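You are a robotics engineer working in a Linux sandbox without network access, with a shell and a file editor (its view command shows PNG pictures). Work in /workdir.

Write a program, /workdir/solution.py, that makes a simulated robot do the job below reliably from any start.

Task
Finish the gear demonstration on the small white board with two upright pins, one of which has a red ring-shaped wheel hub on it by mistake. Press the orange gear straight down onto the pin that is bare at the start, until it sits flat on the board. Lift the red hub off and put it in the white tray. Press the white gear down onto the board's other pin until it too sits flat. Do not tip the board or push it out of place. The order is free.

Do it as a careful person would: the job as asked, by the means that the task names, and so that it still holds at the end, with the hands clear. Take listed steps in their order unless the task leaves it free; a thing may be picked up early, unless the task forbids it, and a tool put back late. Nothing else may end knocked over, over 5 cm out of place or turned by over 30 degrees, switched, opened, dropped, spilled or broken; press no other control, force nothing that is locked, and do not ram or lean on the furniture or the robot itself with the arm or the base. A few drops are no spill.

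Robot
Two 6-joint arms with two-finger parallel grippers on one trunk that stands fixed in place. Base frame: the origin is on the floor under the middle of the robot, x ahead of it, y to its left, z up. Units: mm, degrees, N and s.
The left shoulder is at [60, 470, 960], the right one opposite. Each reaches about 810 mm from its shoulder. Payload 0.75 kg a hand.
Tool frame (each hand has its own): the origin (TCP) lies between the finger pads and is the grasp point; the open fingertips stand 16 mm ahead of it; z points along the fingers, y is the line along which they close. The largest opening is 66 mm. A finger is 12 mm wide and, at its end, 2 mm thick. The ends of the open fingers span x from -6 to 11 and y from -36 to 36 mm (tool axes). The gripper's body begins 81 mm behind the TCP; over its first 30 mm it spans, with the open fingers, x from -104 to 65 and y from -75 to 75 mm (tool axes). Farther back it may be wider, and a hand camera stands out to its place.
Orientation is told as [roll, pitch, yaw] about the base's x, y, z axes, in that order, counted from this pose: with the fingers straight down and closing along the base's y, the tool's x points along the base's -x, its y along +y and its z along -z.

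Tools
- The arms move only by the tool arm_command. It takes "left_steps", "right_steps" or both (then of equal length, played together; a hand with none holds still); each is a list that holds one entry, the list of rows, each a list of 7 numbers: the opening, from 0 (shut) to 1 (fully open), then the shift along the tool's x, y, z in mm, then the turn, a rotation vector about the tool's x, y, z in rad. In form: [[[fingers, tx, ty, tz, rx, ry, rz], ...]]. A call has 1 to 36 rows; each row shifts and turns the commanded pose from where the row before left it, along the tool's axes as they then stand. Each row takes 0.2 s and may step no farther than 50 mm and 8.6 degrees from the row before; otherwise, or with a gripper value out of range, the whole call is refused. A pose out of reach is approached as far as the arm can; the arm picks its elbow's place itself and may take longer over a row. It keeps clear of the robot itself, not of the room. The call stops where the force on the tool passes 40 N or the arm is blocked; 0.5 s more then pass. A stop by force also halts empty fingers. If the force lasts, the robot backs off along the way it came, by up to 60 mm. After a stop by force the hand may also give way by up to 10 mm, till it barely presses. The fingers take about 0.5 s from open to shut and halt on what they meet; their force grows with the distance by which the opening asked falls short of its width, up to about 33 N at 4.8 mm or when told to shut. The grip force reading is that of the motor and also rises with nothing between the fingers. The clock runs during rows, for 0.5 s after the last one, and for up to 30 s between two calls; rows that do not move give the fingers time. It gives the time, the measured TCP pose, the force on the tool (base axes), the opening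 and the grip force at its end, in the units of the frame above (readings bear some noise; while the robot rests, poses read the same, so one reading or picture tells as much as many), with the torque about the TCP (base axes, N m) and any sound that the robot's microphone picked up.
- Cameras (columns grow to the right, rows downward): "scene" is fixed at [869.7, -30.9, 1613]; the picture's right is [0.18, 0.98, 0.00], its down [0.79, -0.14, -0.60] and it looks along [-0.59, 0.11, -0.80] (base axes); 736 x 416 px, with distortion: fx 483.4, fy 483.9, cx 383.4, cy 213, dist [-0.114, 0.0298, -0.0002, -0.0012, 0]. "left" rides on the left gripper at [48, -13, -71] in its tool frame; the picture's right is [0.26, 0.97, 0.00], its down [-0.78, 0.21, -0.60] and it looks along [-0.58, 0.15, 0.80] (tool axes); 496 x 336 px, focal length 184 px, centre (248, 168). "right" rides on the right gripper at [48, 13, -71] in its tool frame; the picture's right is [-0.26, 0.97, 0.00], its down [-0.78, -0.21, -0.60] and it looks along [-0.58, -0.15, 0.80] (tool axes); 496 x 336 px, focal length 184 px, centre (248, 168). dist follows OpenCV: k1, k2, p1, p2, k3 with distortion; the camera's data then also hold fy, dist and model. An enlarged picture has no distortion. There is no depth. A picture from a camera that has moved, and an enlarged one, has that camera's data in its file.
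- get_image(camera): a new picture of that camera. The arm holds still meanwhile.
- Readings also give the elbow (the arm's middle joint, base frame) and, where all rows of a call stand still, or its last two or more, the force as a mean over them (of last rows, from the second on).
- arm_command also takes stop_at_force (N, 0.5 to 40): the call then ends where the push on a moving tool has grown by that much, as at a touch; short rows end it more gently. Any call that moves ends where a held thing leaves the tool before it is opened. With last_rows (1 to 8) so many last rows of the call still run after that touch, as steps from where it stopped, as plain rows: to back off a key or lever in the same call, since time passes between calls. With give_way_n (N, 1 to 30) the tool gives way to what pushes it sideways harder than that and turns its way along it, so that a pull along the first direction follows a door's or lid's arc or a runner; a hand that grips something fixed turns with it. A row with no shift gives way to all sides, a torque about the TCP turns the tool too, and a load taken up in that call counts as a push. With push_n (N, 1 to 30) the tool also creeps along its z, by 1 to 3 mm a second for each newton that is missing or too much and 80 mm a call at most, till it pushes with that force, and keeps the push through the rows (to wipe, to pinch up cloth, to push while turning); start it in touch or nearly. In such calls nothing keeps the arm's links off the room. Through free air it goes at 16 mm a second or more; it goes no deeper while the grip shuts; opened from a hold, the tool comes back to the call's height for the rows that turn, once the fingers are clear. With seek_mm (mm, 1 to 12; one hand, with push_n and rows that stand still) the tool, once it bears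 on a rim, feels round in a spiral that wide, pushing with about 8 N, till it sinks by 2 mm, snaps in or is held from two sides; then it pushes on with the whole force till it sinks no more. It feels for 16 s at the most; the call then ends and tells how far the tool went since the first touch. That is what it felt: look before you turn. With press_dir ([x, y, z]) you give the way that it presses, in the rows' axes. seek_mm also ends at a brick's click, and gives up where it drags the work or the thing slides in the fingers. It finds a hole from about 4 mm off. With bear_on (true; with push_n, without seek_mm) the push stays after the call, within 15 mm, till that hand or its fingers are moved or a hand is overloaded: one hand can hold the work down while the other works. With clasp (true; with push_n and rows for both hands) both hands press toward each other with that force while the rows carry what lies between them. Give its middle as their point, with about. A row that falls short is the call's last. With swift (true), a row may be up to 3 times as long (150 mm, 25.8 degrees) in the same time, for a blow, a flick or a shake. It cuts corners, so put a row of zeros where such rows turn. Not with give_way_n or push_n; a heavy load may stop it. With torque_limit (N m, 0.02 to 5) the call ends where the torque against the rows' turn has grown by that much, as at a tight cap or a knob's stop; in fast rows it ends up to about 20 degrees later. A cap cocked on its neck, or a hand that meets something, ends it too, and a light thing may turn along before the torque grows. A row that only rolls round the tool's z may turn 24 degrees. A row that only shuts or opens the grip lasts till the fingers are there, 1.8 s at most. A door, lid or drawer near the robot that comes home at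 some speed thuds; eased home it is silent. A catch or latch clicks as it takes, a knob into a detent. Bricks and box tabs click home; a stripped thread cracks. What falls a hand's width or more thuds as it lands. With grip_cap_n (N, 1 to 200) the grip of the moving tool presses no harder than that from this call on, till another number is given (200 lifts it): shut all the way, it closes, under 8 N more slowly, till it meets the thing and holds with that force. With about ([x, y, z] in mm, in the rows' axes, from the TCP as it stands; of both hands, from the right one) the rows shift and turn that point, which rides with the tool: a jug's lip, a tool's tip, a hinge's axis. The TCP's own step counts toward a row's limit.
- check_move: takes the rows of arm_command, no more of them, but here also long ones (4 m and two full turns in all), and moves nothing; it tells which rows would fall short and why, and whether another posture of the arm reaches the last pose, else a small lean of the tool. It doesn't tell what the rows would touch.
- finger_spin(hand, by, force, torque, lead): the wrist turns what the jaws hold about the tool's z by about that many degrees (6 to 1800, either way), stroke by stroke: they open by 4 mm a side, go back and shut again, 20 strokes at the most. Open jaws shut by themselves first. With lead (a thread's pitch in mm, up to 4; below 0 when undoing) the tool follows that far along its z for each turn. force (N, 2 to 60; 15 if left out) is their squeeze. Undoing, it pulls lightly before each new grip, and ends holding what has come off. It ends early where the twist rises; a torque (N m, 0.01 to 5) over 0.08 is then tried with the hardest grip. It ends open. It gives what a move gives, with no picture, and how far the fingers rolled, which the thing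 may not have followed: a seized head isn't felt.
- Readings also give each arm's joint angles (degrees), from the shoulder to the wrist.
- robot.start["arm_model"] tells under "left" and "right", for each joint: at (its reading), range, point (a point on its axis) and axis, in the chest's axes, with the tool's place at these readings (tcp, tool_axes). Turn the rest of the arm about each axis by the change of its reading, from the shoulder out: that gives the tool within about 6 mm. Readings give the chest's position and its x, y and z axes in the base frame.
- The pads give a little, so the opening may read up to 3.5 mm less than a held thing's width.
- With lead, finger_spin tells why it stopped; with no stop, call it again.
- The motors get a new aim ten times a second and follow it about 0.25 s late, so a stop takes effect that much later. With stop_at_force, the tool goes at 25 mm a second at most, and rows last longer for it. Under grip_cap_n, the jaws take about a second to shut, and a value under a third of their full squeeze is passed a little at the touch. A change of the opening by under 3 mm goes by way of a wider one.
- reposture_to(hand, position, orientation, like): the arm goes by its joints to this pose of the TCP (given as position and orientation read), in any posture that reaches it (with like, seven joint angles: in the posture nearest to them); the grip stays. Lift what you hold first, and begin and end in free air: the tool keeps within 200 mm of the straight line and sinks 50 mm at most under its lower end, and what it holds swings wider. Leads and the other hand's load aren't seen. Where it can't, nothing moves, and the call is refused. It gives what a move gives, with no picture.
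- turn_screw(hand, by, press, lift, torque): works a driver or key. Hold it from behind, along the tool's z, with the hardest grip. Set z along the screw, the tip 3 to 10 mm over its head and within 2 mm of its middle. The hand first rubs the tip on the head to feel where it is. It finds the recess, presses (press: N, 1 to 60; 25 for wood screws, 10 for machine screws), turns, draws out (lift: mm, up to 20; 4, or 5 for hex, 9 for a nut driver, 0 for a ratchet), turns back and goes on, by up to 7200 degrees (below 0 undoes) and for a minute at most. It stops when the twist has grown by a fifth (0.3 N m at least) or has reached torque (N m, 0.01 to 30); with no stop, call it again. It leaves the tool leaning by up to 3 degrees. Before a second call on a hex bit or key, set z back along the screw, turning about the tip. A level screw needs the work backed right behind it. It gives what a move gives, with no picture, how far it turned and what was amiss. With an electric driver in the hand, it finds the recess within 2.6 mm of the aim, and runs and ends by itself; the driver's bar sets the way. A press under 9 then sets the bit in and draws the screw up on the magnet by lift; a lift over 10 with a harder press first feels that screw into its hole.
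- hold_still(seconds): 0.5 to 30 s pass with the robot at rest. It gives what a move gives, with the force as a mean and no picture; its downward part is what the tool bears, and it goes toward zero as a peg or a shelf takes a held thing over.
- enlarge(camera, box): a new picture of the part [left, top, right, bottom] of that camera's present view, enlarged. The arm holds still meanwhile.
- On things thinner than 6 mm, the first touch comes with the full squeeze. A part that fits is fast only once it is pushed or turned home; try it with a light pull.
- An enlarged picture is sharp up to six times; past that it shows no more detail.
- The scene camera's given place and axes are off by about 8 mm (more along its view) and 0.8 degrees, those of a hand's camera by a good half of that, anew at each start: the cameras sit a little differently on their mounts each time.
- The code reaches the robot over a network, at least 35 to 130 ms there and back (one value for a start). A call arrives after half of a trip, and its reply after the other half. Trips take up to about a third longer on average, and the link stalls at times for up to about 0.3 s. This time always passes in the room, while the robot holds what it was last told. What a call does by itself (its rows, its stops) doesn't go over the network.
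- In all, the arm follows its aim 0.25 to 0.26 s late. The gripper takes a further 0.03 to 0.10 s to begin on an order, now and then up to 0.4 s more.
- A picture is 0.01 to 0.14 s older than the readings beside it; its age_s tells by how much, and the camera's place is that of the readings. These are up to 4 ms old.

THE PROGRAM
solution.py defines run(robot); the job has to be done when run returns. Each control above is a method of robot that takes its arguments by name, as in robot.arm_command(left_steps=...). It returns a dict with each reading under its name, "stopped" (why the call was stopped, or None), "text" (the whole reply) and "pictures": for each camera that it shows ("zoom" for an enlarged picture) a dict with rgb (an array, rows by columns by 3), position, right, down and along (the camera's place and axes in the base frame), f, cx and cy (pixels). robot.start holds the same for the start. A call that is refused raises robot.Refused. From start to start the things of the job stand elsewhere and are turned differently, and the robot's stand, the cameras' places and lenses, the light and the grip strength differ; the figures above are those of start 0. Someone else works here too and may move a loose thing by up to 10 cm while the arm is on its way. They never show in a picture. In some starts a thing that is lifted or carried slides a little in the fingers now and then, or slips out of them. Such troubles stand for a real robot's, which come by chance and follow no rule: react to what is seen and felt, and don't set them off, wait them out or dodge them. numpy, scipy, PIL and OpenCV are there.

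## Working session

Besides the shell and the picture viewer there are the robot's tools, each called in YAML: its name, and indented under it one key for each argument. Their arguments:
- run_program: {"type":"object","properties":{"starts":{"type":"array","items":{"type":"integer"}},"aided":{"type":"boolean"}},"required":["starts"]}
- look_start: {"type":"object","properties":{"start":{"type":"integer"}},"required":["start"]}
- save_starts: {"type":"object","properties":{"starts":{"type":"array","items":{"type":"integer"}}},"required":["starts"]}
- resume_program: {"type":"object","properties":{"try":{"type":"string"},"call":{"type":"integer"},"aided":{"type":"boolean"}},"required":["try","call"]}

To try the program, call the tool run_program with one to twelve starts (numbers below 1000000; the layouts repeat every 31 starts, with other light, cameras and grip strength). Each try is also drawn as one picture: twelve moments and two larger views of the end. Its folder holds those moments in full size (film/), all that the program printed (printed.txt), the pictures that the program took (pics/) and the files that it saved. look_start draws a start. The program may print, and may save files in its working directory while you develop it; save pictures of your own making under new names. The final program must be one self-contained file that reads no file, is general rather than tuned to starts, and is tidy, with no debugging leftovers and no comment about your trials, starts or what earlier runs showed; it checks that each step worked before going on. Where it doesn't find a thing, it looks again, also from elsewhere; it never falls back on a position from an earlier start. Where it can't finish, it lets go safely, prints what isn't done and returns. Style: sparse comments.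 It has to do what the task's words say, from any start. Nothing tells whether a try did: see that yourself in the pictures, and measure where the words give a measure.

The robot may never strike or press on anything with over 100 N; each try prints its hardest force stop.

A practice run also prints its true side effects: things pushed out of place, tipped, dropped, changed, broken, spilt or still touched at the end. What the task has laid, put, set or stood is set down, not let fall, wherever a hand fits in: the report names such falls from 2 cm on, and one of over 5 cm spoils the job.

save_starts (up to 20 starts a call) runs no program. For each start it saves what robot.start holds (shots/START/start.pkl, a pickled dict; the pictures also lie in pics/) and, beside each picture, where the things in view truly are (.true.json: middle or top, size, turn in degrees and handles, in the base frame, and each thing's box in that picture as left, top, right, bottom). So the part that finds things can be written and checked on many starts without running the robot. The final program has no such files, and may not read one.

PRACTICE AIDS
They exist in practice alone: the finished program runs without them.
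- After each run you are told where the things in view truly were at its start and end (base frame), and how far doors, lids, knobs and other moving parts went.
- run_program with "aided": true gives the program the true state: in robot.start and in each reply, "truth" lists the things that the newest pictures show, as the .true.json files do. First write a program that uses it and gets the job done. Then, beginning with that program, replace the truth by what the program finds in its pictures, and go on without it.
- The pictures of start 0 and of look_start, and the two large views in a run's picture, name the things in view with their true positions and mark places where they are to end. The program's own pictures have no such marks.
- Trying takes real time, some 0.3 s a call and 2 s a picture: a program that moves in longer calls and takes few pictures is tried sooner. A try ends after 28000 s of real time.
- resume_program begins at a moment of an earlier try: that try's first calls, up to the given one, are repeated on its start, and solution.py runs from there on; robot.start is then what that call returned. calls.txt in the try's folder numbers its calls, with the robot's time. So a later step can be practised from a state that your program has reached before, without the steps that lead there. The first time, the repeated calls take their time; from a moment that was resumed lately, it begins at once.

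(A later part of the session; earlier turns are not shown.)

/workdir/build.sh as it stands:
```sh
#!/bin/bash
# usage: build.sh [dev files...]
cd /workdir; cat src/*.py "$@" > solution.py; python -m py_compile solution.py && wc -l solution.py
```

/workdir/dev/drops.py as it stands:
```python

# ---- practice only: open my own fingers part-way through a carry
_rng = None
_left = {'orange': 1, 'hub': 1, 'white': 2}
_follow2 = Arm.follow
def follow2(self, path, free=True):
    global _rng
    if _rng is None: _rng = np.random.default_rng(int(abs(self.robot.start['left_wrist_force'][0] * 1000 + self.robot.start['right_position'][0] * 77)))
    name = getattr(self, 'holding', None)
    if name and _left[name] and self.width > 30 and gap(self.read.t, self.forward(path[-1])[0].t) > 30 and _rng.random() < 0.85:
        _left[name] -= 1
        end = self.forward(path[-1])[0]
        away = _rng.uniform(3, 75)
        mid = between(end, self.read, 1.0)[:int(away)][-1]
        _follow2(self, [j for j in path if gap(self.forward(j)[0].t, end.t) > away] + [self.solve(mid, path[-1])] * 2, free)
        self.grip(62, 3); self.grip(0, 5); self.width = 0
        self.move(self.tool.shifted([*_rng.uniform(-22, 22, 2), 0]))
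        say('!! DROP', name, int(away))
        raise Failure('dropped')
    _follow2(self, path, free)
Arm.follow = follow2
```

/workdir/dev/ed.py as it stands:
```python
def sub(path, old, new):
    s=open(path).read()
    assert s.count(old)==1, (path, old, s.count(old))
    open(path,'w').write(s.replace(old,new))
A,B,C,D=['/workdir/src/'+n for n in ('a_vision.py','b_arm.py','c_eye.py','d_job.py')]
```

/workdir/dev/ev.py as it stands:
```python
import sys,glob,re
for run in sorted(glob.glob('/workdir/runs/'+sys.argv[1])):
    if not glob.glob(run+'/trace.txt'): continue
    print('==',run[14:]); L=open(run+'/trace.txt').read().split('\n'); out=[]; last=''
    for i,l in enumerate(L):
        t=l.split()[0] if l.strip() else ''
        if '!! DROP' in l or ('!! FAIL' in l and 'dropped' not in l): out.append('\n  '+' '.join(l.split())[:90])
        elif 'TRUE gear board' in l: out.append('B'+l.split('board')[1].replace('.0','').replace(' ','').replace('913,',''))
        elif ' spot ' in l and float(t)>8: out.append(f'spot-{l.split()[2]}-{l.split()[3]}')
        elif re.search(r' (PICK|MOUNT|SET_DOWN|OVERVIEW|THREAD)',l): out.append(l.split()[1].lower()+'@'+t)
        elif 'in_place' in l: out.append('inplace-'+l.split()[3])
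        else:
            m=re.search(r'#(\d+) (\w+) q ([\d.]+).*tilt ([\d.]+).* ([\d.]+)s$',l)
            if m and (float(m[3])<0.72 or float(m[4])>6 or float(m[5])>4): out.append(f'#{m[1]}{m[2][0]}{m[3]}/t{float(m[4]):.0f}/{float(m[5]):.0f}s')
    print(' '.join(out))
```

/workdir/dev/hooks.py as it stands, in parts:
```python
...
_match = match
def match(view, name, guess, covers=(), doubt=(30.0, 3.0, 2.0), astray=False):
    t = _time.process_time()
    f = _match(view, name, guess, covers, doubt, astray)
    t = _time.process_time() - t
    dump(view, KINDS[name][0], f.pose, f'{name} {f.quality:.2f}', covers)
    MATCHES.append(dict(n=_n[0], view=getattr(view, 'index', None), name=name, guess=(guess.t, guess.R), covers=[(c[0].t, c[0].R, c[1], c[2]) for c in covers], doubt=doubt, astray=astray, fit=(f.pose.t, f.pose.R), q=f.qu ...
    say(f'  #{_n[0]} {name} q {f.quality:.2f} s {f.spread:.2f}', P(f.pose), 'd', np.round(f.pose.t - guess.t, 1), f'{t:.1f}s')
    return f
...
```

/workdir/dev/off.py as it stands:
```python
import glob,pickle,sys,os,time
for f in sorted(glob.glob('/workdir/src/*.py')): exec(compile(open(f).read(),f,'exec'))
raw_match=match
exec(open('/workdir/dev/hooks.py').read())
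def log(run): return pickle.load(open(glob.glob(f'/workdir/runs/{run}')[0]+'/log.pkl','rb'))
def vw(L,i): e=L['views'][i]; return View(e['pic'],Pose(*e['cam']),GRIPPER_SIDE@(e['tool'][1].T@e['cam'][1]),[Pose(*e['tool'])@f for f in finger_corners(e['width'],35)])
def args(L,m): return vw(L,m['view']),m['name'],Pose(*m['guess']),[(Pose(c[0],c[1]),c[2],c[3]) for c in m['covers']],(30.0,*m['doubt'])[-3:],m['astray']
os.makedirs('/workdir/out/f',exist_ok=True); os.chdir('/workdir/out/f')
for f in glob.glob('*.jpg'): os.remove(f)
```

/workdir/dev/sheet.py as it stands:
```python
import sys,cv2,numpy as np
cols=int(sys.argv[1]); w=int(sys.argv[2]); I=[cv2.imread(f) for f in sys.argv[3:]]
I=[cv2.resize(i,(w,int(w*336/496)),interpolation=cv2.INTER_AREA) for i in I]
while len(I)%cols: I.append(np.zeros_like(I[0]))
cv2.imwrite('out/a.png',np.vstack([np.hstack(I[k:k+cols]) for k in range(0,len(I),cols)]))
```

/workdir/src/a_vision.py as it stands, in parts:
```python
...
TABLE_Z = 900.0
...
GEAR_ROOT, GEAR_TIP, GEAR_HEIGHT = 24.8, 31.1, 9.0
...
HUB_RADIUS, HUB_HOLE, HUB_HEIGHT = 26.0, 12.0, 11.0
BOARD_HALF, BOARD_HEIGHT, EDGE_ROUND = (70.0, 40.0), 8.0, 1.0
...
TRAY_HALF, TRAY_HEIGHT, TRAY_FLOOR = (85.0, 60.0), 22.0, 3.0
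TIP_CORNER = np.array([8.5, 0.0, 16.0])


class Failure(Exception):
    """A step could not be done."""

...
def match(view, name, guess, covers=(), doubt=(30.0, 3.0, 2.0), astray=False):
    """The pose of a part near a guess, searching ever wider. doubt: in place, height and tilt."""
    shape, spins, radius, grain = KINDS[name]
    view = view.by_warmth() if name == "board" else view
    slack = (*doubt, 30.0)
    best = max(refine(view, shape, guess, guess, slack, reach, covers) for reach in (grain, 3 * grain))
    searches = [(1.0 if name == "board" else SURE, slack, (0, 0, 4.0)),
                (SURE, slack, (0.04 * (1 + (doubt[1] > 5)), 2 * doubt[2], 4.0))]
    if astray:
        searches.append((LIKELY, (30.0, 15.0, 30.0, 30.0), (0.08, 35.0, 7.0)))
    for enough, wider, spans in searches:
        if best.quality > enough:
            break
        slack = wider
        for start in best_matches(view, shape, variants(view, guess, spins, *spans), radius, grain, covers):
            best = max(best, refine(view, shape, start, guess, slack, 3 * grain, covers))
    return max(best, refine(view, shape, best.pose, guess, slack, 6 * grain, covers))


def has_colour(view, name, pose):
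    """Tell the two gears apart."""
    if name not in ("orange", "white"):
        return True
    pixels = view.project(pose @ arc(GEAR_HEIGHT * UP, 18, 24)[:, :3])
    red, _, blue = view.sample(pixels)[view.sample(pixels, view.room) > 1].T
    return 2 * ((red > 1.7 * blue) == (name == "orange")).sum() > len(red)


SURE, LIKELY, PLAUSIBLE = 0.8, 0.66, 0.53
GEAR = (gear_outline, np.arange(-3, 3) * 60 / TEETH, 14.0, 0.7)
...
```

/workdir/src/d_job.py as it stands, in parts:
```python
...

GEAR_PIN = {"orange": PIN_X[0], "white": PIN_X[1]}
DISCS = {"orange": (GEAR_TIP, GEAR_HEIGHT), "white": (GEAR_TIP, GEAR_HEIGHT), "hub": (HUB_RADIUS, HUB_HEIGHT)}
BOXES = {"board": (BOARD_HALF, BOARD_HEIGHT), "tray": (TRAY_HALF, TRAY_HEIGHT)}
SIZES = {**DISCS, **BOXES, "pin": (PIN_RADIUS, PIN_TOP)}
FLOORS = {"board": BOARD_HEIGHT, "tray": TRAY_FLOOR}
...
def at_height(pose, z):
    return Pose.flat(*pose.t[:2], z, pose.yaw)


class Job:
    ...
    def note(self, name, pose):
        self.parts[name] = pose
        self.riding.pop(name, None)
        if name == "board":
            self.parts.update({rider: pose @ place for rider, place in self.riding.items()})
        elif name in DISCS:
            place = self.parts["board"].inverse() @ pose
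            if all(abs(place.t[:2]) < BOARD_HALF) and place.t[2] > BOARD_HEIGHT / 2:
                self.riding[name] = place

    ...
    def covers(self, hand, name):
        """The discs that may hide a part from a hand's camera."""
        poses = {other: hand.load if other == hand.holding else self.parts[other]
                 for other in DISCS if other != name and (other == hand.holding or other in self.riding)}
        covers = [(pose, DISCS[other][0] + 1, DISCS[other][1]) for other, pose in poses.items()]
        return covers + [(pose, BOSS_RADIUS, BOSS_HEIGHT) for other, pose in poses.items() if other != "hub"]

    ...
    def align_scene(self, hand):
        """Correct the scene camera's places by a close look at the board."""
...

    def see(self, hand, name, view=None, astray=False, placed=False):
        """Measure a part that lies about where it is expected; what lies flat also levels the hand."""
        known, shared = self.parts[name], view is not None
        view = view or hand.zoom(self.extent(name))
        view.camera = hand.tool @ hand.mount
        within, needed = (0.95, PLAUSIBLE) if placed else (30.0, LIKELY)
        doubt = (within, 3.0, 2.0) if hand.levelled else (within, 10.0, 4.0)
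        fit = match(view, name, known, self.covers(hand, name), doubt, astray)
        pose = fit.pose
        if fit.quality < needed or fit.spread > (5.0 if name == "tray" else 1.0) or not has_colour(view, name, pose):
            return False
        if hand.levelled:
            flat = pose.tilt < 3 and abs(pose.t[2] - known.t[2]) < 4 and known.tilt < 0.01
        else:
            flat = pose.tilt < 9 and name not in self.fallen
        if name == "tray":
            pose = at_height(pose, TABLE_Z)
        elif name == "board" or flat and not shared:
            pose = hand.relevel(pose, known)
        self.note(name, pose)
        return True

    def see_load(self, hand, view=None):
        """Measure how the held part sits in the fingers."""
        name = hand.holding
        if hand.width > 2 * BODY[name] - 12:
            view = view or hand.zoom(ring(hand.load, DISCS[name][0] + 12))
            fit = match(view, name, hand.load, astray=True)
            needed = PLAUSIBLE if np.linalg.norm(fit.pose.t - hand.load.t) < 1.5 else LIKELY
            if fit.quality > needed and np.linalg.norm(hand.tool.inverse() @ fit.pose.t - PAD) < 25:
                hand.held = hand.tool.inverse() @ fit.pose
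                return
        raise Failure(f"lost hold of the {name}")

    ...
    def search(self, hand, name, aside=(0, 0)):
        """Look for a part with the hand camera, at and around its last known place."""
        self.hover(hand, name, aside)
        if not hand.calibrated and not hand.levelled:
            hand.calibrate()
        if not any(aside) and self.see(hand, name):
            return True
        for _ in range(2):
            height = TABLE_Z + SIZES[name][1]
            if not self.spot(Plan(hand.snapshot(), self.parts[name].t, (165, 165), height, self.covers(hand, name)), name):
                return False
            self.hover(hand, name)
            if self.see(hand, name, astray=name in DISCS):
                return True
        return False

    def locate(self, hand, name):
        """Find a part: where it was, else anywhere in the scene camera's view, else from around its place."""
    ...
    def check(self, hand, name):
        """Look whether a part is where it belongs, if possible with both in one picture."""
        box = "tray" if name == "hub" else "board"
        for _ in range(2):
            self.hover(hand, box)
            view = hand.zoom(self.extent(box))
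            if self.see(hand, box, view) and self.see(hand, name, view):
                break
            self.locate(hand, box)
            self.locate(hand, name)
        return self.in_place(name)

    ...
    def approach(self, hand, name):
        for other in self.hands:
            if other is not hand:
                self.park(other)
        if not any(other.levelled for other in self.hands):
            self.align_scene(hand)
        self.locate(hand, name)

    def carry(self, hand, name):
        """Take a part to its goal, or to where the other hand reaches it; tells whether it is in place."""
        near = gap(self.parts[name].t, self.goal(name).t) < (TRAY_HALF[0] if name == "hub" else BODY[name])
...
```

```bash
cd /workdir && python dev/sheet.py 3 640 runs/022_start119/fit0{19,20,21,22}.jpg runs/022_start118/fit0{38,39}.jpg; awk '$1>=66 && $1<=98' runs/022_start119/trace.txt | cut -c1-170;  awk '$1>=84 && $1<=100' runs/022_start115/trace.txt | cut -c1-170
```

```text
  67.3      l n5 tool [427.   -9.2 965. ] cmd-read [ 2.  -4.2 16. ] F [-7.1  9.4 -1.5] w 0.2
  68.5      l n3 tool [411.9 -29.  964.8] cmd-read [ 1.9 -4.6 16.7] F [-12.1  19.4  -4.8] w 0.2 move err [ 0.35  0.08 -0.2 ] [0.  0.1 0. ]
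  68.5 !! DROP hub 72
  68.5 !! FAIL in put_in_tray dropped
  68.5 LET_GO left
  70.4      l n4 tool [411.7 -29.7 965.3] cmd-read [ 2.1 -3.9 16.2] F [-7.2 10.5 -1.4] w 66.2
  71.4      l n2 tool [412.1 -30.2 966.1] cmd-read [ 1.6 -4.1 15.9] F [-11.6  19.   -4.1] w 66.2 move err [ 0.4 -0.5  0.8] [ 0.1  0.1 -0. ]
  73.0      l n5 tool [ 390.2   -2.4 1058.2] cmd-read [-1.5  2.1 37.8] F [ -2.1   1.5 -10.1] w 66.2 move err [-0.88  0.19  3.15] [-0.6 -0.4 -0.1]
  76.1      l n12 tool [ 321.5  399.  1090.5] cmd-read [-2.7  4.4  8.2] F [12.  -4.6  7.6] w 66.2 move err [ 0.8  -1.12  0.53] [ 0.9 -0.   0.4]
  76.1 LOCATE right hub
  76.1 SEARCH right hub
  79.6      r n14 tool [411.8 -42.3 976.3] cmd-read [ 2.2  4.2 11.2] F [-14.  -17.7  -6.4] w 65.8 move err [ 1.48 -3.21 -1.59] [-0.   0.3 -0. ]
  79.6 calibrate right True [-2.   -5.93 -0.59]
  79.6   #18 hub q 0.08 s 1.27 [417.48 -50.92 898.47] yaw -14.6 tilt 0.75 d [  2.3 -17.8  -4.5] 1.2s
  79.6   spot hub True [430.16   8.86 900.  ] yaw 0.0 tilt 0.00 [0.81 0.3  0.23 0.14 0.08]
  82.6      r n3 tool [419.5  -6.1 975.5] cmd-read [ 1.1  0.2 33.6] F [17.4 21.2  3.3] w 65.8 move err [ 0.72 -0.25 -1.21] [-0.4 -0.2 -0.1]
  82.6   #19 hub q 0.75 s 0.14 [428.33   9.3  895.9 ] yaw 0.0 tilt 5.08 d [-1.8  0.4 -4.1] 0.9s
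  82.6 PICK right hub 20
  86.8      r n13 tool [432.    5.8 931.7] cmd-read [0.2 3.4 9.4] F [3.3 2.5 5.6] w 65.8 settle err [ 2.17 -1.28 -1.82] [ 0.1 -0.   0. ]
  86.8   #20 hub q 0.52 s 0.15 [431.25   9.93 900.4 ] yaw 0.9 tilt 5.52 d [2.9 0.6 4.5] 1.0s
  86.8 !! FAIL in pick the hub is not where it was
  86.8 LET_GO right
  89.4      r n4 tool [431.7   5.7 930.7] cmd-read [ 0.5  3.5 10.4] F [ 0.5 -1.4  4. ] w 65.8
  90.8      r n4 tool [432.    4.9 960.6] cmd-read [ 1.4  2.9 40.4] F [ 1.1  1.4 -8.4] w 65.8 move err [ 0.3  -0.8   1.73] [-0.1 -0.3  0.2]
  90.8 LOCATE right hub
  90.8 SEARCH right hub
  92.5      r n5 tool [418.4  -4.4 976.3] cmd-read [-1.1  0.4 33.8] F [15.9 18.6  1.5] w 65.8 move err [ 1.41  1.04 -0.41] [-0.1  0.2 -0.1]
  92.5   #21 hub q 0.77 s 0.13 [428.28   8.79 895.89] yaw 0.2 tilt 5.14 d [-0.  -0.5 -0. ] 0.9s
  92.5 PICK right hub 20
  96.8      r n13 tool [431.    6.3 931.5] cmd-read [-0.8  3.5 10.1] F [-4.1 -4.8  2.6] w 65.8 settle err [ 1.19 -0.28 -2.01] [-0.2 -0.  -0.2]
  96.8   #22 hub q 0.56 s 0.16 [431.32   9.72 900.28] yaw 1.2 tilt 5.45 d [3.  0.9 4.4] 0.9s
  96.8 !! FAIL in pick the hub is not where it was
  96.8 LET_GO right
  84.8      r n10 tool [ 524.2 -234.2  964.8] cmd-read [ 1.6  1.9 27.2] F [16.2  9.7  0.2] w 50.1
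  84.8        TRUE wheel hub (565.0, -184.0, 926.0, -131.0, 90)
  86.0      r n3 tool [ 524.1 -234.9  965.4] cmd-read [ 1.7  2.6 26.6] F [14.7  9.3 -0.1] w 62.4
  86.0        TRUE wheel hub (559.0, -191.0, 926.0, 48.0, 90)
  88.0      r n5 tool [ 524.  -235.1  965.7] cmd-read [ 1.8  2.8 26.3] F [ 9.   5.6 -2.1] w 0.0
  88.0        TRUE wheel hub (560.0, -190.0, 926.0, 48.0, 90)
  89.0      r n2 tool [ 539.  -246.4  964. ] cmd-read [ 5.3  3.3 14. ] F [-14.1  -7.3  -3.4] w 0.0 move err [-0.56  0.01 -1.7 ] [-0.1  0.3  0. ]
  89.0 !! DROP hub 73
  89.0 !! FAIL in put_in_tray dropped
  89.0 LET_GO right
  89.0        TRUE wheel hub (561.0, -189.0, 926.0, 48.0, 90)
  90.8      r n4 tool [ 539.7 -246.1  964.2] cmd-read [ 4.6  3.  13.8] F [-10.4  -5.4  -1.2] w 66.2
  91.9      r n2 tool [ 540.2 -245.9  964. ] cmd-read [ 4.7  3.1 13.6] F [-14.3  -6.8  -2.9] w 66.2 move err [ 0.5  0.2 -0.2] [0. 0. 0.]
  91.9 LOCATE right hub
  91.9 SEARCH right hub
  91.9        TRUE wheel hub (561.0, -188.0, 926.0, 48.0, 90)
  93.3      r n4 tool [ 535.  -246.2  976.9] cmd-read [ 3.6  3.7 13.7] F [-16.4  -8.5  -4.8] w 66.2 move err [-0.98  1.7  -0.99] [0.1 0.2 0.1]
  93.3   #23 hub q 0.12 s 0.41 [ 555.26 -229.87  907.19] yaw -9.8 tilt 0.30 d [12.3 14.8  4.2] 0.6s
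  93.3   spot hub False  [0.44 0.29 0.15 0.09 0.07]
  95.9      r n5 tool [ 525.9 -250.1 1075.1] cmd-read [ 0.2  2.2 14. ] F [-18.9 -10.2 -10.8] w 66.2 move err [-0.16  0.29 -0.95] [ 0.1 -0.2  0.1]
  98.2      r n8 tool [ 318.6 -400.6 1090.4] cmd-read [-0.4 -1.3 11.1] F [9.9 3.8 5.2] w 66.2 move err [-2.1  -0.38  0.4 ] [-0.4 -0.1 -0.2]
  98.2 OVERVIEW ['hub']
  98.2   spot hub False  [0.56 0.31 0.19 0.13 0.12]
```

View /workdir/out/a.png

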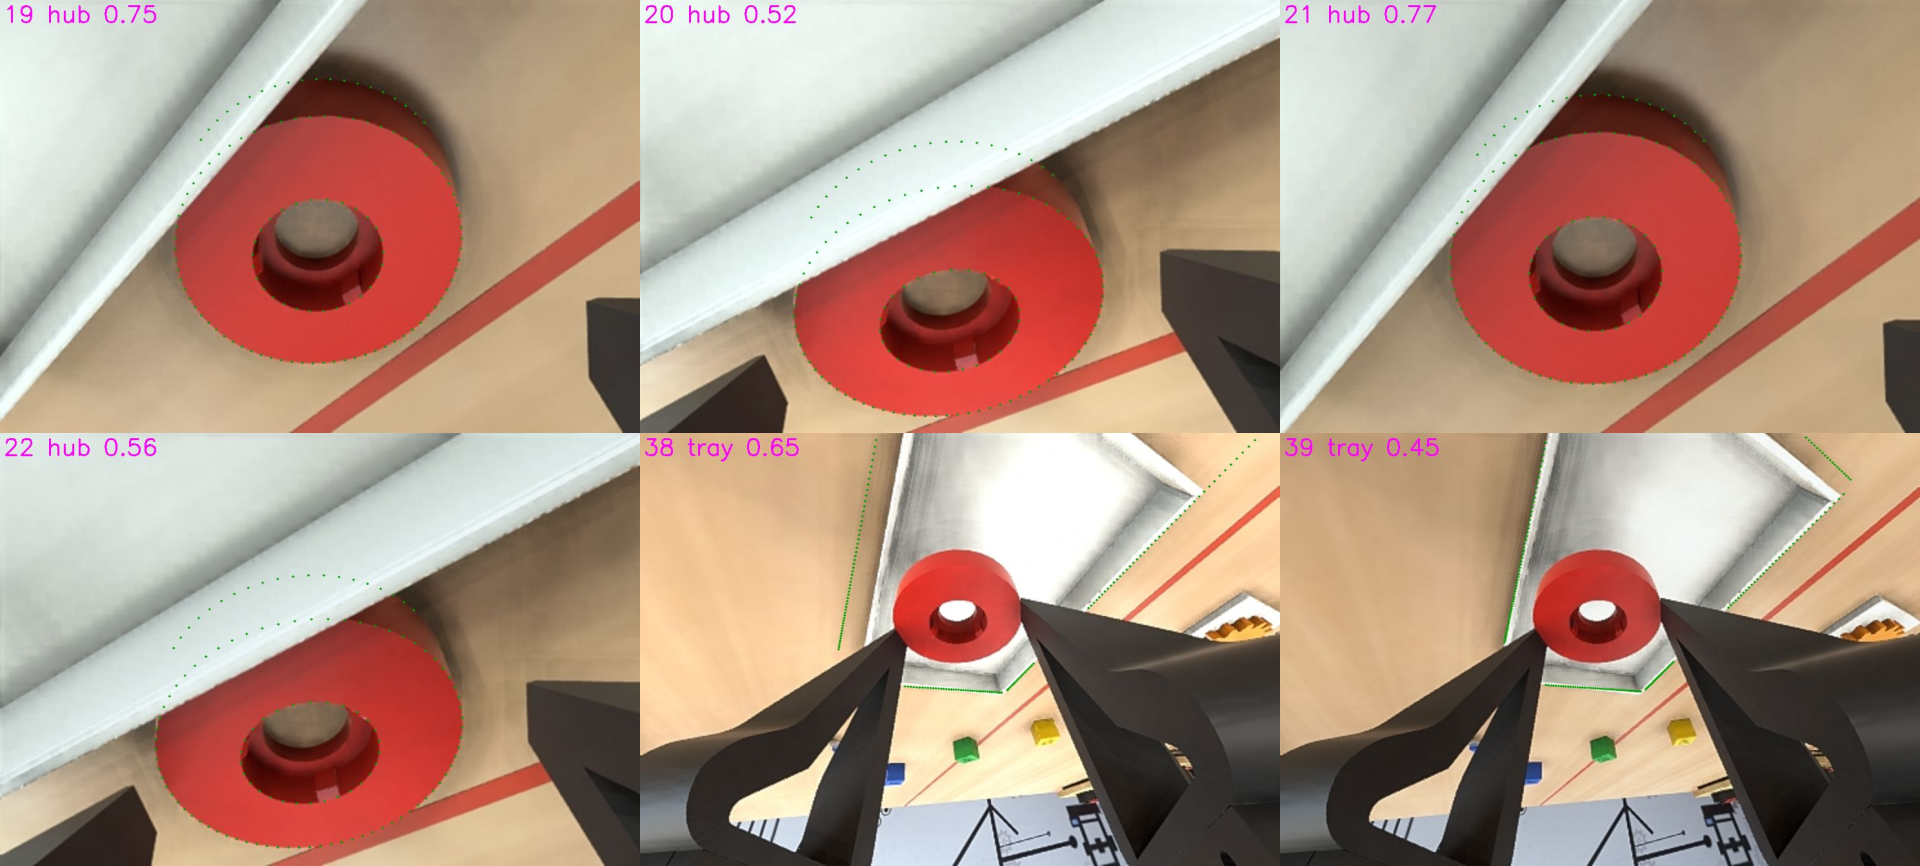

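```bash
cd /workdir && python - <<'E'
exec(open('/workdir/dev/ed.py').read())
sub(A,'def match(view, name, guess, covers=(), doubt=(30.0, 3.0, 2.0), astray=False):','def match(view, name, guess, covers=(), doubt=(30.0, 3.0, 2.0)):')
sub(A,'    if astray:\n','    if name in DISCS:\n')
sub(A,'''    """Tell the two gears apart."""
    if name not in ("orange", "white"):
        return True
''','''    """Tell the white gear from the coloured discs."""
''')
sub(A,'(name == "orange")).sum()','(name != "white")).sum()')
sub(A,'0.8, 0.66, 0.53','0.8, 0.66, 0.5')
sub(A,'''TIP_CORNER = np.array([8.5, 0.0, 16.0])
''','''TIP_CORNER = np.array([8.5, 0.0, 16.0])

DISCS = {"orange": (GEAR_TIP, GEAR_HEIGHT), "white": (GEAR_TIP, GEAR_HEIGHT), "hub": (HUB_RADIUS, HUB_HEIGHT)}
BOXES = {"board": (BOARD_HALF, BOARD_HEIGHT), "tray": (TRAY_HALF, TRAY_HEIGHT)}
''')
sub(D,'''DISCS = {"orange": (GEAR_TIP, GEAR_HEIGHT), "white": (GEAR_TIP, GEAR_HEIGHT), "hub": (HUB_RADIUS, HUB_HEIGHT)}
BOXES = {"board": (BOARD_HALF, BOARD_HEIGHT), "tray": (TRAY_HALF, TRAY_HEIGHT)}
''','')
sub(D,'view=None, astray=False, placed=False','view=None, placed=False')
sub(D,'''        within, needed = (0.95, PLAUSIBLE) if placed else (30.0, LIKELY)
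        doubt = (within, 3.0, 2.0) if hand.levelled else (within, 10.0, 4.0)
        fit = match(view, name, known, self.covers(hand, name), doubt, astray)
        pose = fit.pose
        if fit.quality < needed or fit.spread > (5.0 if name == "tray" else 1.0) or not has_colour(view, name, pose):
            return False
        if hand.levelled:
            flat = pose.tilt < 3 and abs(pose.t[2] - known.t[2]) < 4 and known.tilt < 0.01
        else:
            flat = pose.tilt < 9 and name not in self.fallen
        if name == "tray":
            pose = at_height(pose, TABLE_Z)
        elif name == "board" or flat and not shared:
''','''        doubt = (0.95 if placed else 30.0, *((3.0, 2.0) if hand.levelled else (10.0, 4.0)))
        fit = match(view, name, known, self.covers(hand, name), doubt)
        pose = fit.pose
        found = fit.quality > (PLAUSIBLE if placed or name in DISCS else LIKELY)
        if not found or fit.spread > (5.0 if name == "tray" else 1.0) or name in DISCS and not has_colour(view, name, pose):
            return False
        if hand.levelled:
            flat = pose.tilt < 3 and abs(pose.t[2] - known.t[2]) < 4 and known.tilt < 0.01
        else:
            flat = pose.tilt < 9
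        if name == "tray" and hand.levelled:
            pose = at_height(pose, TABLE_Z)
        elif name in BOXES or flat and not shared:
''')
sub(D,'fit = match(view, name, hand.load, astray=True)','fit = match(view, name, hand.load)')
sub(D,'if self.see(hand, name, astray=name in DISCS):','if self.see(hand, name):')
sub(D,'''            self.align_scene(hand)
        self.locate(hand, name)
''','''            self.align_scene(hand)
        if name in self.fallen and not hand.levelled:
            self.locate(hand, HOME[name])
        self.locate(hand, name)
''')
sub(D,'''        box = "tray" if name == "hub" else "board"
        for _ in range(2):''','''        box = HOME[name]
        for _ in range(2):''')
sub(D,'''GEAR_PIN = {''','''HOME = {"orange": "board", "hub": "tray", "white": "board"}
GEAR_PIN = {''')
E
sed -i 's/, doubt=(30.0, 3.0, 2.0), astray=False):/, doubt=(30.0, 3.0, 2.0)):/; s/covers, doubt, astray)/covers, doubt)/; s/doubt=doubt, astray=astray/doubt=doubt/' dev/hooks.py
sed -i "s/\[-3:\],m\['astray'\]/[-3:]/" dev/off.py
grep -n astray src/*.py dev/hooks.py dev/off.py; ./build.sh dev/hooks.py; grep -n "" runs/022_start119/calls.txt | sed -n 40,60p | cut -c1-150
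```

```text
1403 solution.py
40:40 65.3 s arm_command
41:41 67.3 s arm_command
42:42 68.5 s arm_command
43:43 70.4 s arm_command
44:44 71.4 s arm_command
45:45 73.0 s arm_command
46:46 76.1 s arm_command
47:47 79.6 s arm_command
48:48 79.7 s enlarge
49:49 80.0 s enlarge
50:50 81.3 s get_image
51:51 82.6 s arm_command
52:52 82.7 s enlarge
53:53 86.8 s arm_command
54:54 87.0 s enlarge
55:55 89.4 s arm_command
56:56 90.8 s arm_command
57:57 92.5 s arm_command
58:58 92.6 s enlarge
59:59 96.8 s arm_command
60:60 96.9 s enlarge
```

```bash
cd /workdir && ./build.sh dev/hooks.py dev/drops.py
```

```text
1424 solution.py
```

run_program:
  starts: [119,118,121,122,123,124]
  aided: true

```text
start 119: the program ran to its end; ended at 297 s after 159 calls; force stops 0; side effects: hub tipped; picture: runs/023_start119/film.png
truly, at the start (base frame, mm): bored gear middle [424.0, 87.0, 904.0], turned -93.0 degrees; first gear pin top [399.0, 170.0, 908.0], turned -90.0 degrees; wheel hub middle [457.0, 166.0, 913.0], turned 0.0 degrees; white sorting tray top [419.0, -70.0, 903.0], turned 0.0 degrees; bored gear middle [435.0, 275.0, 904.0], turned -157.0 degrees; second gear pin top [457.0, 170.0, 908.0], turned -90.0 degrees; sorting tray middle [419.0, -70.0, 911.0], turned 0.0 degrees; gear board middle [429.0, 170.0, 913.0], turned 0.0 degrees; printed cube middle [599.0, 120.0, 914.0], turned 25.0 degrees; second island drawer middle [486.0, 351.0, 784.0], slid to 0.0 (shut 0.0, open 312.0); third island drawer middle [486.0, -233.0, 784.0], slid to 0.0 (shut 0.0, open 312.0); printed cube middle [669.0, 30.0, 914.0], turned 50.0 degrees; glue stick middle [640.0, 450.0, 948.0], turned 0.0 degrees
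truly, at the end (base frame, mm): bored gear middle [397.0, 169.0, 912.0], turned -91.0 degrees; first gear pin top [398.0, 169.0, 908.0], turned -91.0 degrees; wheel hub middle [418.0, -69.0, 908.0], turned 11.0 degrees; white sorting tray top [419.0, -70.0, 903.0], turned 0.0 degrees; bored gear middle [455.0, 168.0, 912.0], turned -27.0 degrees; second gear pin top [456.0, 169.0, 908.0], turned -91.0 degrees; gear board middle [428.0, 169.0, 913.0], turned -1.0 degrees; second island drawer middle [486.0, 351.0, 784.0], slid to 0.0 (shut 0.0, open 312.0); glue stick middle [640.0, 450.0, 948.0], turned 0.0 degrees; white printer model dial middle [665.0, -475.0, 940.0], turned to -0.0 degrees (shut 0.0, open 60.0); third island drawer middle [486.0, -233.0, 784.0], slid to 0.0 (shut 0.0, open 312.0); sorting tray middle [419.0, -70.0, 911.0], turned 0.0 degrees; printed cube middle [599.0, 120.0, 914.0], turned 25.0 degrees
truly, parts that move: second island drawer slides from 0 (shut) to 312 (open) mm: 0 at the start, 0 to 0 on the way, 0 at the end; third island drawer slides from 0 (shut) to 312 (open) mm: 0 at the start, 0 to 0 on the way, 0 at the end; white printer model dial turns from 0 (shut) to 60 (open) degrees: -0 at the start, -0 to -0 on the way, -0 at the end; second pull-out board slides from 0 (shut) to 300 (open) mm: 0 at the start, 0 to 0 on the way, 0 at the end; wheel hub rib slides from 0 (shut) to 2 (open) mm: -0 at the start, -0 to -0 on the way, -0 at the end; third pull-out board slides from 0 (shut) to 300 (open) mm: 0 at the start, 0 to 0 on the way, 0 at the end
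Done: both gears sit on their pins, the hub is in the tray.

start 118: the program ran to its end; ended at 313 s after 158 calls; force stops 0; side effects: none; picture: runs/023_start118/film.png
truly, at the start (base frame, mm): bored gear middle [348.0, 17.0, 904.0], turned -164.0 degrees; first gear pin top [455.0, 120.0, 908.0], turned -90.0 degrees; wheel hub middle [513.0, 116.0, 913.0], turned 0.0 degrees; white sorting tray top [475.0, -120.0, 903.0], turned 0.0 degrees; bored gear middle [444.0, 223.0, 904.0], turned 99.0 degrees; second gear pin top [513.0, 120.0, 908.0], turned -90.0 degrees; gear board middle [485.0, 120.0, 913.0], turned 0.0 degrees; sorting tray middle [475.0, -120.0, 911.0], turned 0.0 degrees; second island drawer middle [486.0, 301.0, 784.0], slid to 0.0 (shut 0.0, open 312.0); printed cube middle [655.0, 70.0, 914.0], turned 25.0 degrees; third island drawer middle [486.0, -283.0, 784.0], slid to 0.0 (shut 0.0, open 312.0); glue stick middle [640.0, 400.0, 948.0], turned 0.0 degrees
truly, at the end (base frame, mm): bored gear middle [454.0, 118.0, 912.0], turned -109.0 degrees; first gear pin top [455.0, 118.0, 908.0], turned -91.0 degrees; wheel hub middle [473.0, -119.0, 908.0], turned -40.0 degrees; white sorting tray top [475.0, -120.0, 903.0], turned 0.0 degrees; bored gear middle [513.0, 116.0, 912.0], turned 12.0 degrees; second gear pin top [513.0, 116.0, 908.0], turned -91.0 degrees; glue stick middle [640.0, 400.0, 948.0], turned 0.0 degrees; second island drawer middle [486.0, 301.0, 784.0], slid to 0.0 (shut 0.0, open 312.0); third island drawer middle [486.0, -283.0, 784.0], slid to 0.0 (shut 0.0, open 312.0); sorting tray middle [475.0, -120.0, 911.0], turned 0.0 degrees; gear board middle [485.0, 117.0, 913.0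], turned -1.0 degrees; white printer model dial middle [665.0, -525.0, 940.0], turned to -0.0 degrees (shut 0.0, open 60.0)
truly, parts that move: second island drawer slides from 0 (shut) to 312 (open) mm: 0 at the start, 0 to 0 on the way, 0 at the end; third island drawer slides from 0 (shut) to 312 (open) mm: 0 at the start, 0 to 0 on the way, 0 at the end; white printer model dial turns from 0 (shut) to 60 (open) degrees: -0 at the start, -0 to -0 on the way, -0 at the end; second pull-out board slides from 0 (shut) to 300 (open) mm: 0 at the start, 0 to 0 on the way, 0 at the end; wheel hub rib slides from 0 (shut) to 2 (open) mm: -0 at the start, -0 to -0 on the way, -0 at the end; third pull-out board slides from 0 (shut) to 300 (open) mm: 0 at the start, 0 to 0 on the way, 0 at the end
Done: both gears sit on their pins, the hub is in the tray.

start 121: the program ran to its end; ended at 242 s after 135 calls; force stops 0; side effects: wheel hub was let fall 4 cm into its place; picture: runs/023_start121/film.png
truly, at the start (base frame, mm): bored gear middle [411.0, -20.0, 904.0], turned -145.0 degrees; first gear pin top [375.0, 70.0, 908.0], turned -90.0 degrees; wheel hub middle [433.0, 66.0, 913.0], turned 0.0 degrees; white sorting tray top [395.0, -170.0, 903.0], turned 0.0 degrees; bored gear middle [330.0, 175.0, 904.0], turned -15.0 degrees; second gear pin top [433.0, 70.0, 908.0], turned -90.0 degrees; sorting tray middle [395.0, -170.0, 911.0], turned 0.0 degrees; gear board middle [405.0, 70.0, 913.0], turned 0.0 degrees; glue stick middle [590.0, 350.0, 948.0], turned 0.0 degrees; second island drawer middle [436.0, 251.0, 784.0], slid to 0.0 (shut 0.0, open 312.0); printed cube middle [575.0, 20.0, 914.0], turned 25.0 degrees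; hex driver middle [690.0, 370.0, 910.0], turned 80.0 degrees; printed cube middle [645.0, -70.0, 914.0], turned 50.0 degrees; second pull-out board middle [478.0, 251.0, 681.0], slid to 0.0 (shut 0.0, open 300.0); third island drawer middle [436.0, -333.0, 784.0], slid to 0.0 (shut 0.0, open 312.0)
truly, at the end (base frame, mm): bored gear middle [375.0, 68.0, 912.0], turned -78.0 degrees; first gear pin top [375.0, 69.0, 908.0], turned -90.0 degrees; wheel hub middle [397.0, -142.0, 908.0], turned 10.0 degrees; white sorting tray top [395.0, -170.0, 903.0], turned 0.0 degrees; bored gear middle [433.0, 68.0, 912.0], turned 74.0 degrees; second gear pin top [433.0, 69.0, 908.0], turned -90.0 degrees; glue stick middle [590.0, 350.0, 948.0], turned 0.0 degrees; sorting tray middle [395.0, -170.0, 911.0], turned 0.0 degrees; third island drawer middle [436.0, -333.0, 784.0], slid to 0.0 (shut 0.0, open 312.0); gear board middle [405.0, 69.0, 913.0], turned 0.0 degrees; hex driver middle [690.0, 370.0, 910.0], turned 80.0 degrees; memory stick middle [665.0, -230.0, 905.0], turned 30.0 degrees
truly, parts that move: second island drawer slides from 0 (shut) to 312 (open) mm: 0 at the start, 0 to 0 on the way, 0 at the end; second pull-out board slides from 0 (shut) to 300 (open) mm: 0 at the start, 0 to 0 on the way, 0 at the end; third island drawer slides from 0 (shut) to 312 (open) mm: 0 at the start, 0 to 0 on the way, 0 at the end; white printer model dial turns from 0 (shut) to 60 (open) degrees: -0 at the start, -0 to -0 on the way, -0 at the end; third pull-out board slides from 0 (shut) to 300 (open) mm: 0 at the start, 0 to 0 on the way, 0 at the end; wheel hub rib slides from 0 (shut) to 2 (open) mm: -0 at the start, -0 to -0 on the way, -0 at the end
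Done: both gears sit on their pins, the hub is in the tray.

start 122: the program ran to its end; ended at 173 s after 77 calls; force stops 0; side effects: none; picture: runs/023_start122/film.png
truly, at the start (base frame, mm): bored gear middle [469.0, 0.0, 904.0], turned -29.0 degrees; first gear pin top [495.0, 120.0, 908.0], turned -90.0 degrees; wheel hub middle [553.0, 116.0, 913.0], turned 0.0 degrees; white sorting tray top [515.0, -120.0, 903.0], turned 0.0 degrees; bored gear middle [533.0, 208.0, 904.0], turned -69.0 degrees; second gear pin top [553.0, 120.0, 908.0], turned -90.0 degrees; white printer bed carriage middle [673.0, -675.0, 1021.0], slid to -0.0 (shut -50.0, open 30.0); white printer build plate middle [673.0, -675.0, 1057.0], turned -90.0 degrees; gear board middle [525.0, 120.0, 913.0], turned 0.0 degrees; white printer gantry middle [658.0, -675.0, 1232.0], slid to -0.0 (shut -100.0, open 10.0); white printer print head middle [655.0, -675.0, 1249.0], slid to 0.0 (shut -90.0, open 90.0); white printer print button middle [555.0, -945.0, 939.0], slid to -0.0 (shut 0.0, open 3.0); second island drawer middle [436.0, 301.0, 784.0], slid to 0.0 (shut 0.0, open 312.0); glue stick middle [590.0, 400.0, 948.0], turned 0.0 degrees; sorting tray middle [515.0, -120.0, 911.0], turned 0.0 degrees
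truly, at the end (base frame, mm): bored gear middle [486.0, 76.0, 912.0], turned -22.0 degrees; first gear pin top [495.0, 120.0, 908.0], turned -90.0 degrees; wheel hub middle [553.0, 116.0, 913.0], turned 0.0 degrees; white sorting tray top [515.0, -120.0, 903.0], turned 0.0 degrees; bored gear middle [533.0, 208.0, 904.0], turned -69.0 degrees; second gear pin top [553.0, 120.0, 908.0], turned -90.0 degrees; glue stick middle [590.0, 400.0, 948.0], turned 0.0 degrees; third island drawer middle [436.0, -283.0, 784.0], slid to 0.0 (shut 0.0, open 312.0); gear board middle [525.0, 120.0, 913.0], turned 0.0 degrees; sorting tray middle [515.0, -120.0, 911.0], turned 0.0 degrees
truly, parts that move: white printer bed carriage slides from -50 (shut) to 30 (open) mm: -0 at the start, -0 to -0 on the way, -0 at the end; white printer gantry slides from -100 (shut) to 10 (open) mm: -0 at the start, -0 to -0 on the way, -0 at the end; white printer print head slides from -90 (shut) to 90 (open) mm: 0 at the start, 0 to 0 on the way, 0 at the end; white printer print button slides from 0 (shut) to 3 (open) mm: -0 at the start, -0 to -0 on the way, -0 at the end; second island drawer slides from 0 (shut) to 312 (open) mm: 0 at the start, 0 to 0 on the way, 0 at the end; third island drawer slides from 0 (shut) to 312 (open) mm: 0 at the start, 0 to 0 on the way, 0 at the end; wheel hub rib slides from 0 (shut) to 2 (open) mm: -0 at the start, -0 to -0 on the way, -0 at the end
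Gave up: a place is out of reach
Not done: the orange gear is not on its pin; the red hub is not in the tray; the white gear is not on its pin

start 123: the program ran to its end; ended at 334 s after 170 calls; force stops 0; side effects: none; picture: runs/023_start123/film.png
truly, at the start (base frame, mm): bored gear middle [538.0, 35.0, 904.0], turned -159.0 degrees; first gear pin top [534.0, 170.0, 908.0], turned -90.0 degrees; wheel hub middle [592.0, 166.0, 913.0], turned 0.0 degrees; white sorting tray top [554.0, -70.0, 903.0], turned 0.0 degrees; bored gear middle [433.0, 300.0, 904.0], turned -77.0 degrees; second gear pin top [592.0, 170.0, 908.0], turned -90.0 degrees; gear board middle [564.0, 170.0, 913.0], turned 0.0 degrees; sorting tray middle [554.0, -70.0, 911.0], turned 0.0 degrees; second island drawer middle [486.0, 351.0, 784.0], slid to 0.0 (shut 0.0, open 312.0); glue stick middle [640.0, 450.0, 948.0], turned 0.0 degrees; third island drawer middle [486.0, -233.0, 784.0], slid to 0.0 (shut 0.0, open 312.0)
truly, at the end (base frame, mm): bored gear middle [535.0, 168.0, 912.0], turned -136.0 degrees; first gear pin top [535.0, 169.0, 908.0], turned -91.0 degrees; wheel hub middle [553.0, -69.0, 908.0], turned -34.0 degrees; white sorting tray top [554.0, -70.0, 903.0], turned 0.0 degrees; bored gear middle [593.0, 167.0, 912.0], turned -94.0 degrees; second gear pin top [593.0, 168.0, 908.0], turned -91.0 degrees; second island drawer middle [486.0, 351.0, 784.0], slid to 0.0 (shut 0.0, open 312.0); glue stick middle [640.0, 450.0, 948.0], turned 0.0 degrees; gear board middle [565.0, 169.0, 913.0], turned -1.0 degrees; white printer model dial middle [665.0, -475.0, 940.0], turned to -0.0 degrees (shut 0.0, open 60.0); third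 island drawer middle [486.0, -233.0, 784.0], slid to 0.0 (shut 0.0, open 312.0); sorting tray middle [554.0, -70.0, 911.0], turned 0.0 degrees
truly, parts that move: second island drawer slides from 0 (shut) to 312 (open) mm: 0 at the start, 0 to 0 on the way, 0 at the end; third island drawer slides from 0 (shut) to 312 (open) mm: 0 at the start, 0 to 0 on the way, 0 at the end; second pull-out board slides from 0 (shut) to 300 (open) mm: 0 at the start, 0 to 0 on the way, 0 at the end; wheel hub rib slides from 0 (shut) to 2 (open) mm: -0 at the start, -0 to -0 on the way, -0 at the end; third pull-out board slides from 0 (shut) to 300 (open) mm: 0 at the start, 0 to 0 on the way, 0 at the end; white printer model dial turns from 0 (shut) to 60 (open) degrees: -0 at the start, -0 to -0 on the way, -0 at the end
Done: both gears sit on their pins, the hub is in the tray.

start 124: the program ran to its end; ended at 288 s after 158 calls; force stops 0; side effects: none; picture: runs/023_start124/film.png
truly, at the start (base frame, mm): bored gear middle [468.0, 84.0, 904.0], turned -20.0 degrees; first gear pin top [533.0, 170.0, 908.0], turned -90.0 degrees; wheel hub middle [591.0, 166.0, 913.0], turned 0.0 degrees; white sorting tray top [553.0, -70.0, 903.0], turned 0.0 degrees; bored gear middle [425.0, 253.0, 904.0], turned 84.0 degrees; second gear pin top [591.0, 170.0, 908.0], turned -90.0 degrees; sorting tray middle [553.0, -70.0, 911.0], turned 0.0 degrees; gear board middle [563.0, 170.0, 913.0], turned 0.0 degrees; second island drawer middle [486.0, 351.0, 784.0], slid to 0.0 (shut 0.0, open 312.0); third island drawer middle [486.0, -233.0, 784.0], slid to 0.0 (shut 0.0, open 312.0); glue stick middle [640.0, 450.0, 948.0], turned 0.0 degrees
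truly, at the end (base frame, mm): bored gear middle [531.0, 168.0, 912.0], turned -45.0 degrees; first gear pin top [532.0, 169.0, 908.0], turned -91.0 degrees; wheel hub middle [550.0, -68.0, 908.0], turned -29.0 degrees; white sorting tray top [553.0, -70.0, 903.0], turned 0.0 degrees; bored gear middle [589.0, 168.0, 912.0], turned 107.0 degrees; second gear pin top [590.0, 168.0, 908.0], turned -91.0 degrees; second island drawer middle [486.0, 351.0, 784.0], slid to 0.0 (shut 0.0, open 312.0); gear board middle [562.0, 168.0, 913.0], turned -1.0 degrees; white printer model dial middle [665.0, -475.0, 940.0], turned to -0.0 degrees (shut 0.0, open 60.0); third island drawer middle [486.0, -233.0, 784.0], slid to 0.0 (shut 0.0, open 312.0); sorting tray middle [553.0, -70.0, 911.0], turned 0.0 degrees; hex driver middle [740.0, 470.0, 910.0], turned 80.0 degrees
truly, parts that move: second island drawer slides from 0 (shut) to 312 (open) mm: 0 at the start, 0 to 0 on the way, 0 at the end; third island drawer slides from 0 (shut) to 312 (open) mm: 0 at the start, 0 to 0 on the way, 0 at the end; white printer model dial turns from 0 (shut) to 60 (open) degrees: -0 at the start, -0 to -0 on the way, -0 at the end; second pull-out board slides from 0 (shut) to 300 (open) mm: 0 at the start, 0 to 0 on the way, 0 at the end; wheel hub rib slides from 0 (shut) to 2 (open) mm: -0 at the start, -0 to -0 on the way, -0 at the end; third pull-out board slides from 0 (shut) to 300 (open) mm: 0 at the start, 0 to 0 on the way, 0 at the end
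Done: both gears sit on their pins, the hub is in the tray.
```

```bash
cd /workdir && python dev/ev.py '023*' | cut -c1-700 | head -40; awk '$1>=30 && $1<=75' runs/023_start122/trace.txt | cut -c1-170 | head -50
```

```text
== 023_start118
B(485,120,0,0) overview@4.6 pick@15.9 mount@25.6 thread@25.6 
  32.5 !! DROP orange 30 #6o0.14/t37/33s spot-orange-True pick@68.1 mount@80.8 thread@80.8 inplace-True pick@105.3 B(484,118,-1,0) B(484,117,-1,0) set_down@117.5 
  125.5 !! DROP hub 46 #23t0.99/t5/8s pick@146.4 set_down@158.3 inplace-True pick@176.4 mount@186.1 thread@186.1 
  193.1 !! DROP white 54 #35w0.20/t33/38s spot-white-True #36w0.91/t13/0s pick@229.0 #37w0.87/t12/0s #38w0.91/t12/0s #39w0.93/t11/0s mount@243.2 thread@243.2 
  249.3 !! DROP white 33 #40w0.90/t16/2s pick@256.4 #41w0.87/t15/0s #42w0.89/t15/0s B(485,117,-1,0) #43w0.90/t14/0s mount@271.6 thread@271.6 inplace-True
== 023_start119
B(429,170,0,0) overview@4.3 pick@14.4 mount@23.4 thread@23.4 B(428,170,0,0) inplace-True pick@46.0 
  64.2 !! DROP hub 72 #18h0.19/t38/4s spot-hub-True pick@83.6 #22h0.63/t0/4s #23h0.56/t0/4s set_down@103.9 #25h0.57/t0/5s inplace-True pick@129.9 mount@143.1 thread@143.1 
  149.6 !! DROP white 35 #32w0.96/t0/38s pick@153.4 mount@197.7 thread@197.7 
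  203.5 !! DROP white 49 pick@209.5 mount@225.4 thread@225.4 B(429,169,0,0) thread@255.2 B(429,169,-1,0) B(428,169,-1,0) inplace-True
== 023_start121
B(405,70,0,0) overview@4.4 pick@15.5 mount@24.8 thread@24.8 
  30.5 !! DROP orange 36 pick@34.6 B(405,69,0,0) mount@48.6 thread@48.6 inplace-True pick@76.6 
  95.6 !! DROP hub 43 inplace-True pick@109.8 mount@118.4 thread@118.4 
  125.3 !! DROP white 9 #28w0.92/t0/41s pick@129.9 mount@173.8 thread@173.8 
  179.3 !! DROP white 47 pick@185.3 mount@199.6 thread@199.6 inplace-True
== 023_start122
B(525,120,0,0) overview@4.5 pick@15.5 mount@29.1 thread@29.1 
  35.9 !! DROP orange 45 #7o0.18/t36/34s spot-orange-True #8o0.99/t16/32s pick@71.4 #9o0.94/t16/0s 
  104.8 !! FAIL in pick a place is out of reach #10o0.99/t16/0s pick@109.8 #11o0.96/t17/0s 
  113.5 !! FAIL in pick a place is out of reach #12o1.00/t16/0s pick@118.2 #13o0.94/t16/0s 
  121.8 !! FAIL in pick a place is out of reach #14o0.99/t16/0s pick@126.7 #15o0.95/t16/0s 
  130.3 !! FAIL in pick a place is out of reach #16o0.99/t16/0s pick@135.2 #17o0.95/t17/0s 
  138.9 !! FAIL in pick a place is out of reach #18o1.00/t16/0s pick@143.8 #19o0.98/t17/0s 
  147.3 !! FAIL in pick a place is out of reach #20o0.99/t16/0s pick@152.4 #21o0.98/t17/0s 
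  156.0 !! FAIL in pick a place is out of reach #22o1.00/t16/0s pick@161.1 #23o0.97/t16/0s 
  164.8 !! FAIL in pick a place is out of reach 
  168.2 !! FAIL in bring a place is out of reach
== 023_start123
B(564,170,0,0) overview@4.4 pick@15.0 mount@25.3 thread@25.3 
  32.1 !! DROP orange 21 #6o0.21/t40/33s spot-orange-True #7o0.97/t14/2s pick@68.4 #8o0.91/t14/0s #9o0.95/t14/0s #10o0.92/t14/0s #11o0.97/t14/0s #12o0.89/t13/0s mount@88.5 thread@88.5 B(565,169,0,0) inplace-True pick@114.0 set_down@123.7 
  131.2 !! DROP hub 28 #24t0.97/t1/8s #25h0.93/t1/5s pick@166.4 set_down@176.3 pick@196.4 set_down@213.3 inplace-True pick@231.8 mount@241.1 thread@241.1 
  248.9 !! DROP white 14 #42w0.15/t36/35s spot-white-True pick@284.6 B(565,169,-1,0) mount@297.2 thread@297.2 inplace-True
== 023_start124
B(563,170,0,0) overview@4.2 pick@14.4 mount@23.2 thread@23.2 
  29.4 !! DROP orange 42 pick@33.1 mount@46.0 thread@46.0 inplace-True pick@64.1 B(563,169,0,0) set_down@73.3 
  81.2 !! DROP hub 18 pick@94.1 set_down@106.5 inplace-True pick@124.1 mount@136.5 thread@136.5 
  143.3 !! DROP white 71 #32w0.22/t2/28s spot-white-True #33w0.96/t9/0s pick@177.5 #34w0.95/t16/0s #35w0.94/t16/0s #36w0.94/t16/0s #37w0.92/t16/0s mount@195.6 thread@195.6 
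  202.8 !! DROP white 17 #38w0.24/t14/30s spot-white-True #39w0.92/t13/0s pick@238.9 #40w0.86/t15/0s #41w0.89/t14/0s #42w0.93/t16/0s mount@251.4 thread@251.4 B(564,169,0,0) B(564,168,-1,0) B(563,169,0,0) B(562,168,-1,0) inplace-True
  31.4      l n6 tool [484.7  79.1 960.3] cmd-read [ 2.2 -0.4 35.5] F [ 16.5 -15.9   1. ] w 48.1
  31.4        TRUE gear (486.0, 76.0, 912.0, -22.0, 17)
  31.4        TRUE gear (533.0, 208.0, 904.0, -69.0, 0)
  32.8      l n3 tool [484.9  79.4 960.6] cmd-read [ 2.  -0.7 35.2] F [ 10.1 -11.   -2.7] w 62.2
  34.9      l n5 tool [485.2  80.  960.6] cmd-read [ 1.7 -1.3 35.2] F [ 14.8 -14.8   0.3] w 0.1
  35.9      l n2 tool [504.   95.4 963.1] cmd-read [ 4.8 -2.6 13.8] F [-17.8  14.2  -5.2] w 0.1 move err [-0.45  0.14  2.5 ] [-0.1  0.1 -0.1]
  35.9 !! DROP orange 45
  35.9 !! FAIL in thread dropped
  35.9 !! FAIL in mount dropped
  35.9 LET_GO left
  37.7      l n4 tool [505.1  95.9 962.9] cmd-read [ 3.7 -3.1 14. ] F [-9.9  9.1 -0.1] w 66.0
  38.7      l n2 tool [505.2  95.9 962.9] cmd-read [ 4.5 -2.6 14.5] F [-9.   6.9 -0.4] w 66.0 move err [0.1 0.  0. ] [0. 0. 0.]
  38.7 LOCATE left orange
  38.7 SEARCH left orange
  40.0      l n3 tool [496.7 102.9 977. ] cmd-read [ 2.4 -4.1 14.3] F [-18.9  18.6  -6.4] w 66.0 move err [ 0.3   0.66 -0.58] [-0.  -0.4  0.2]
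  40.0   #7 orange q 0.18 s 0.26 [495.89 101.06 920.35] yaw 11.0 tilt 36.15 d [-10.6   7.3  12.3] 34.1s
  40.0   spot orange True [487.98  75.24 900.  ] yaw 0.0 tilt 0.00 [0.98 0.33 0.31 0.29 0.13]
  71.4      l n2 tool [479.4  86.5 976.3] cmd-read [-3.3 -2.6 34.9] F [ 18.3 -17.1   0.3] w 66.0 move err [ 1.11  2.32 -1.28] [0.  0.3 0.1]
  71.4   #8 orange q 0.99 s 0.11 [486.23  76.65 906.8 ] yaw 1.6 tilt 16.29 d [-1.8  1.4  6.8] 31.9s
  71.4 PICK left orange 15
```

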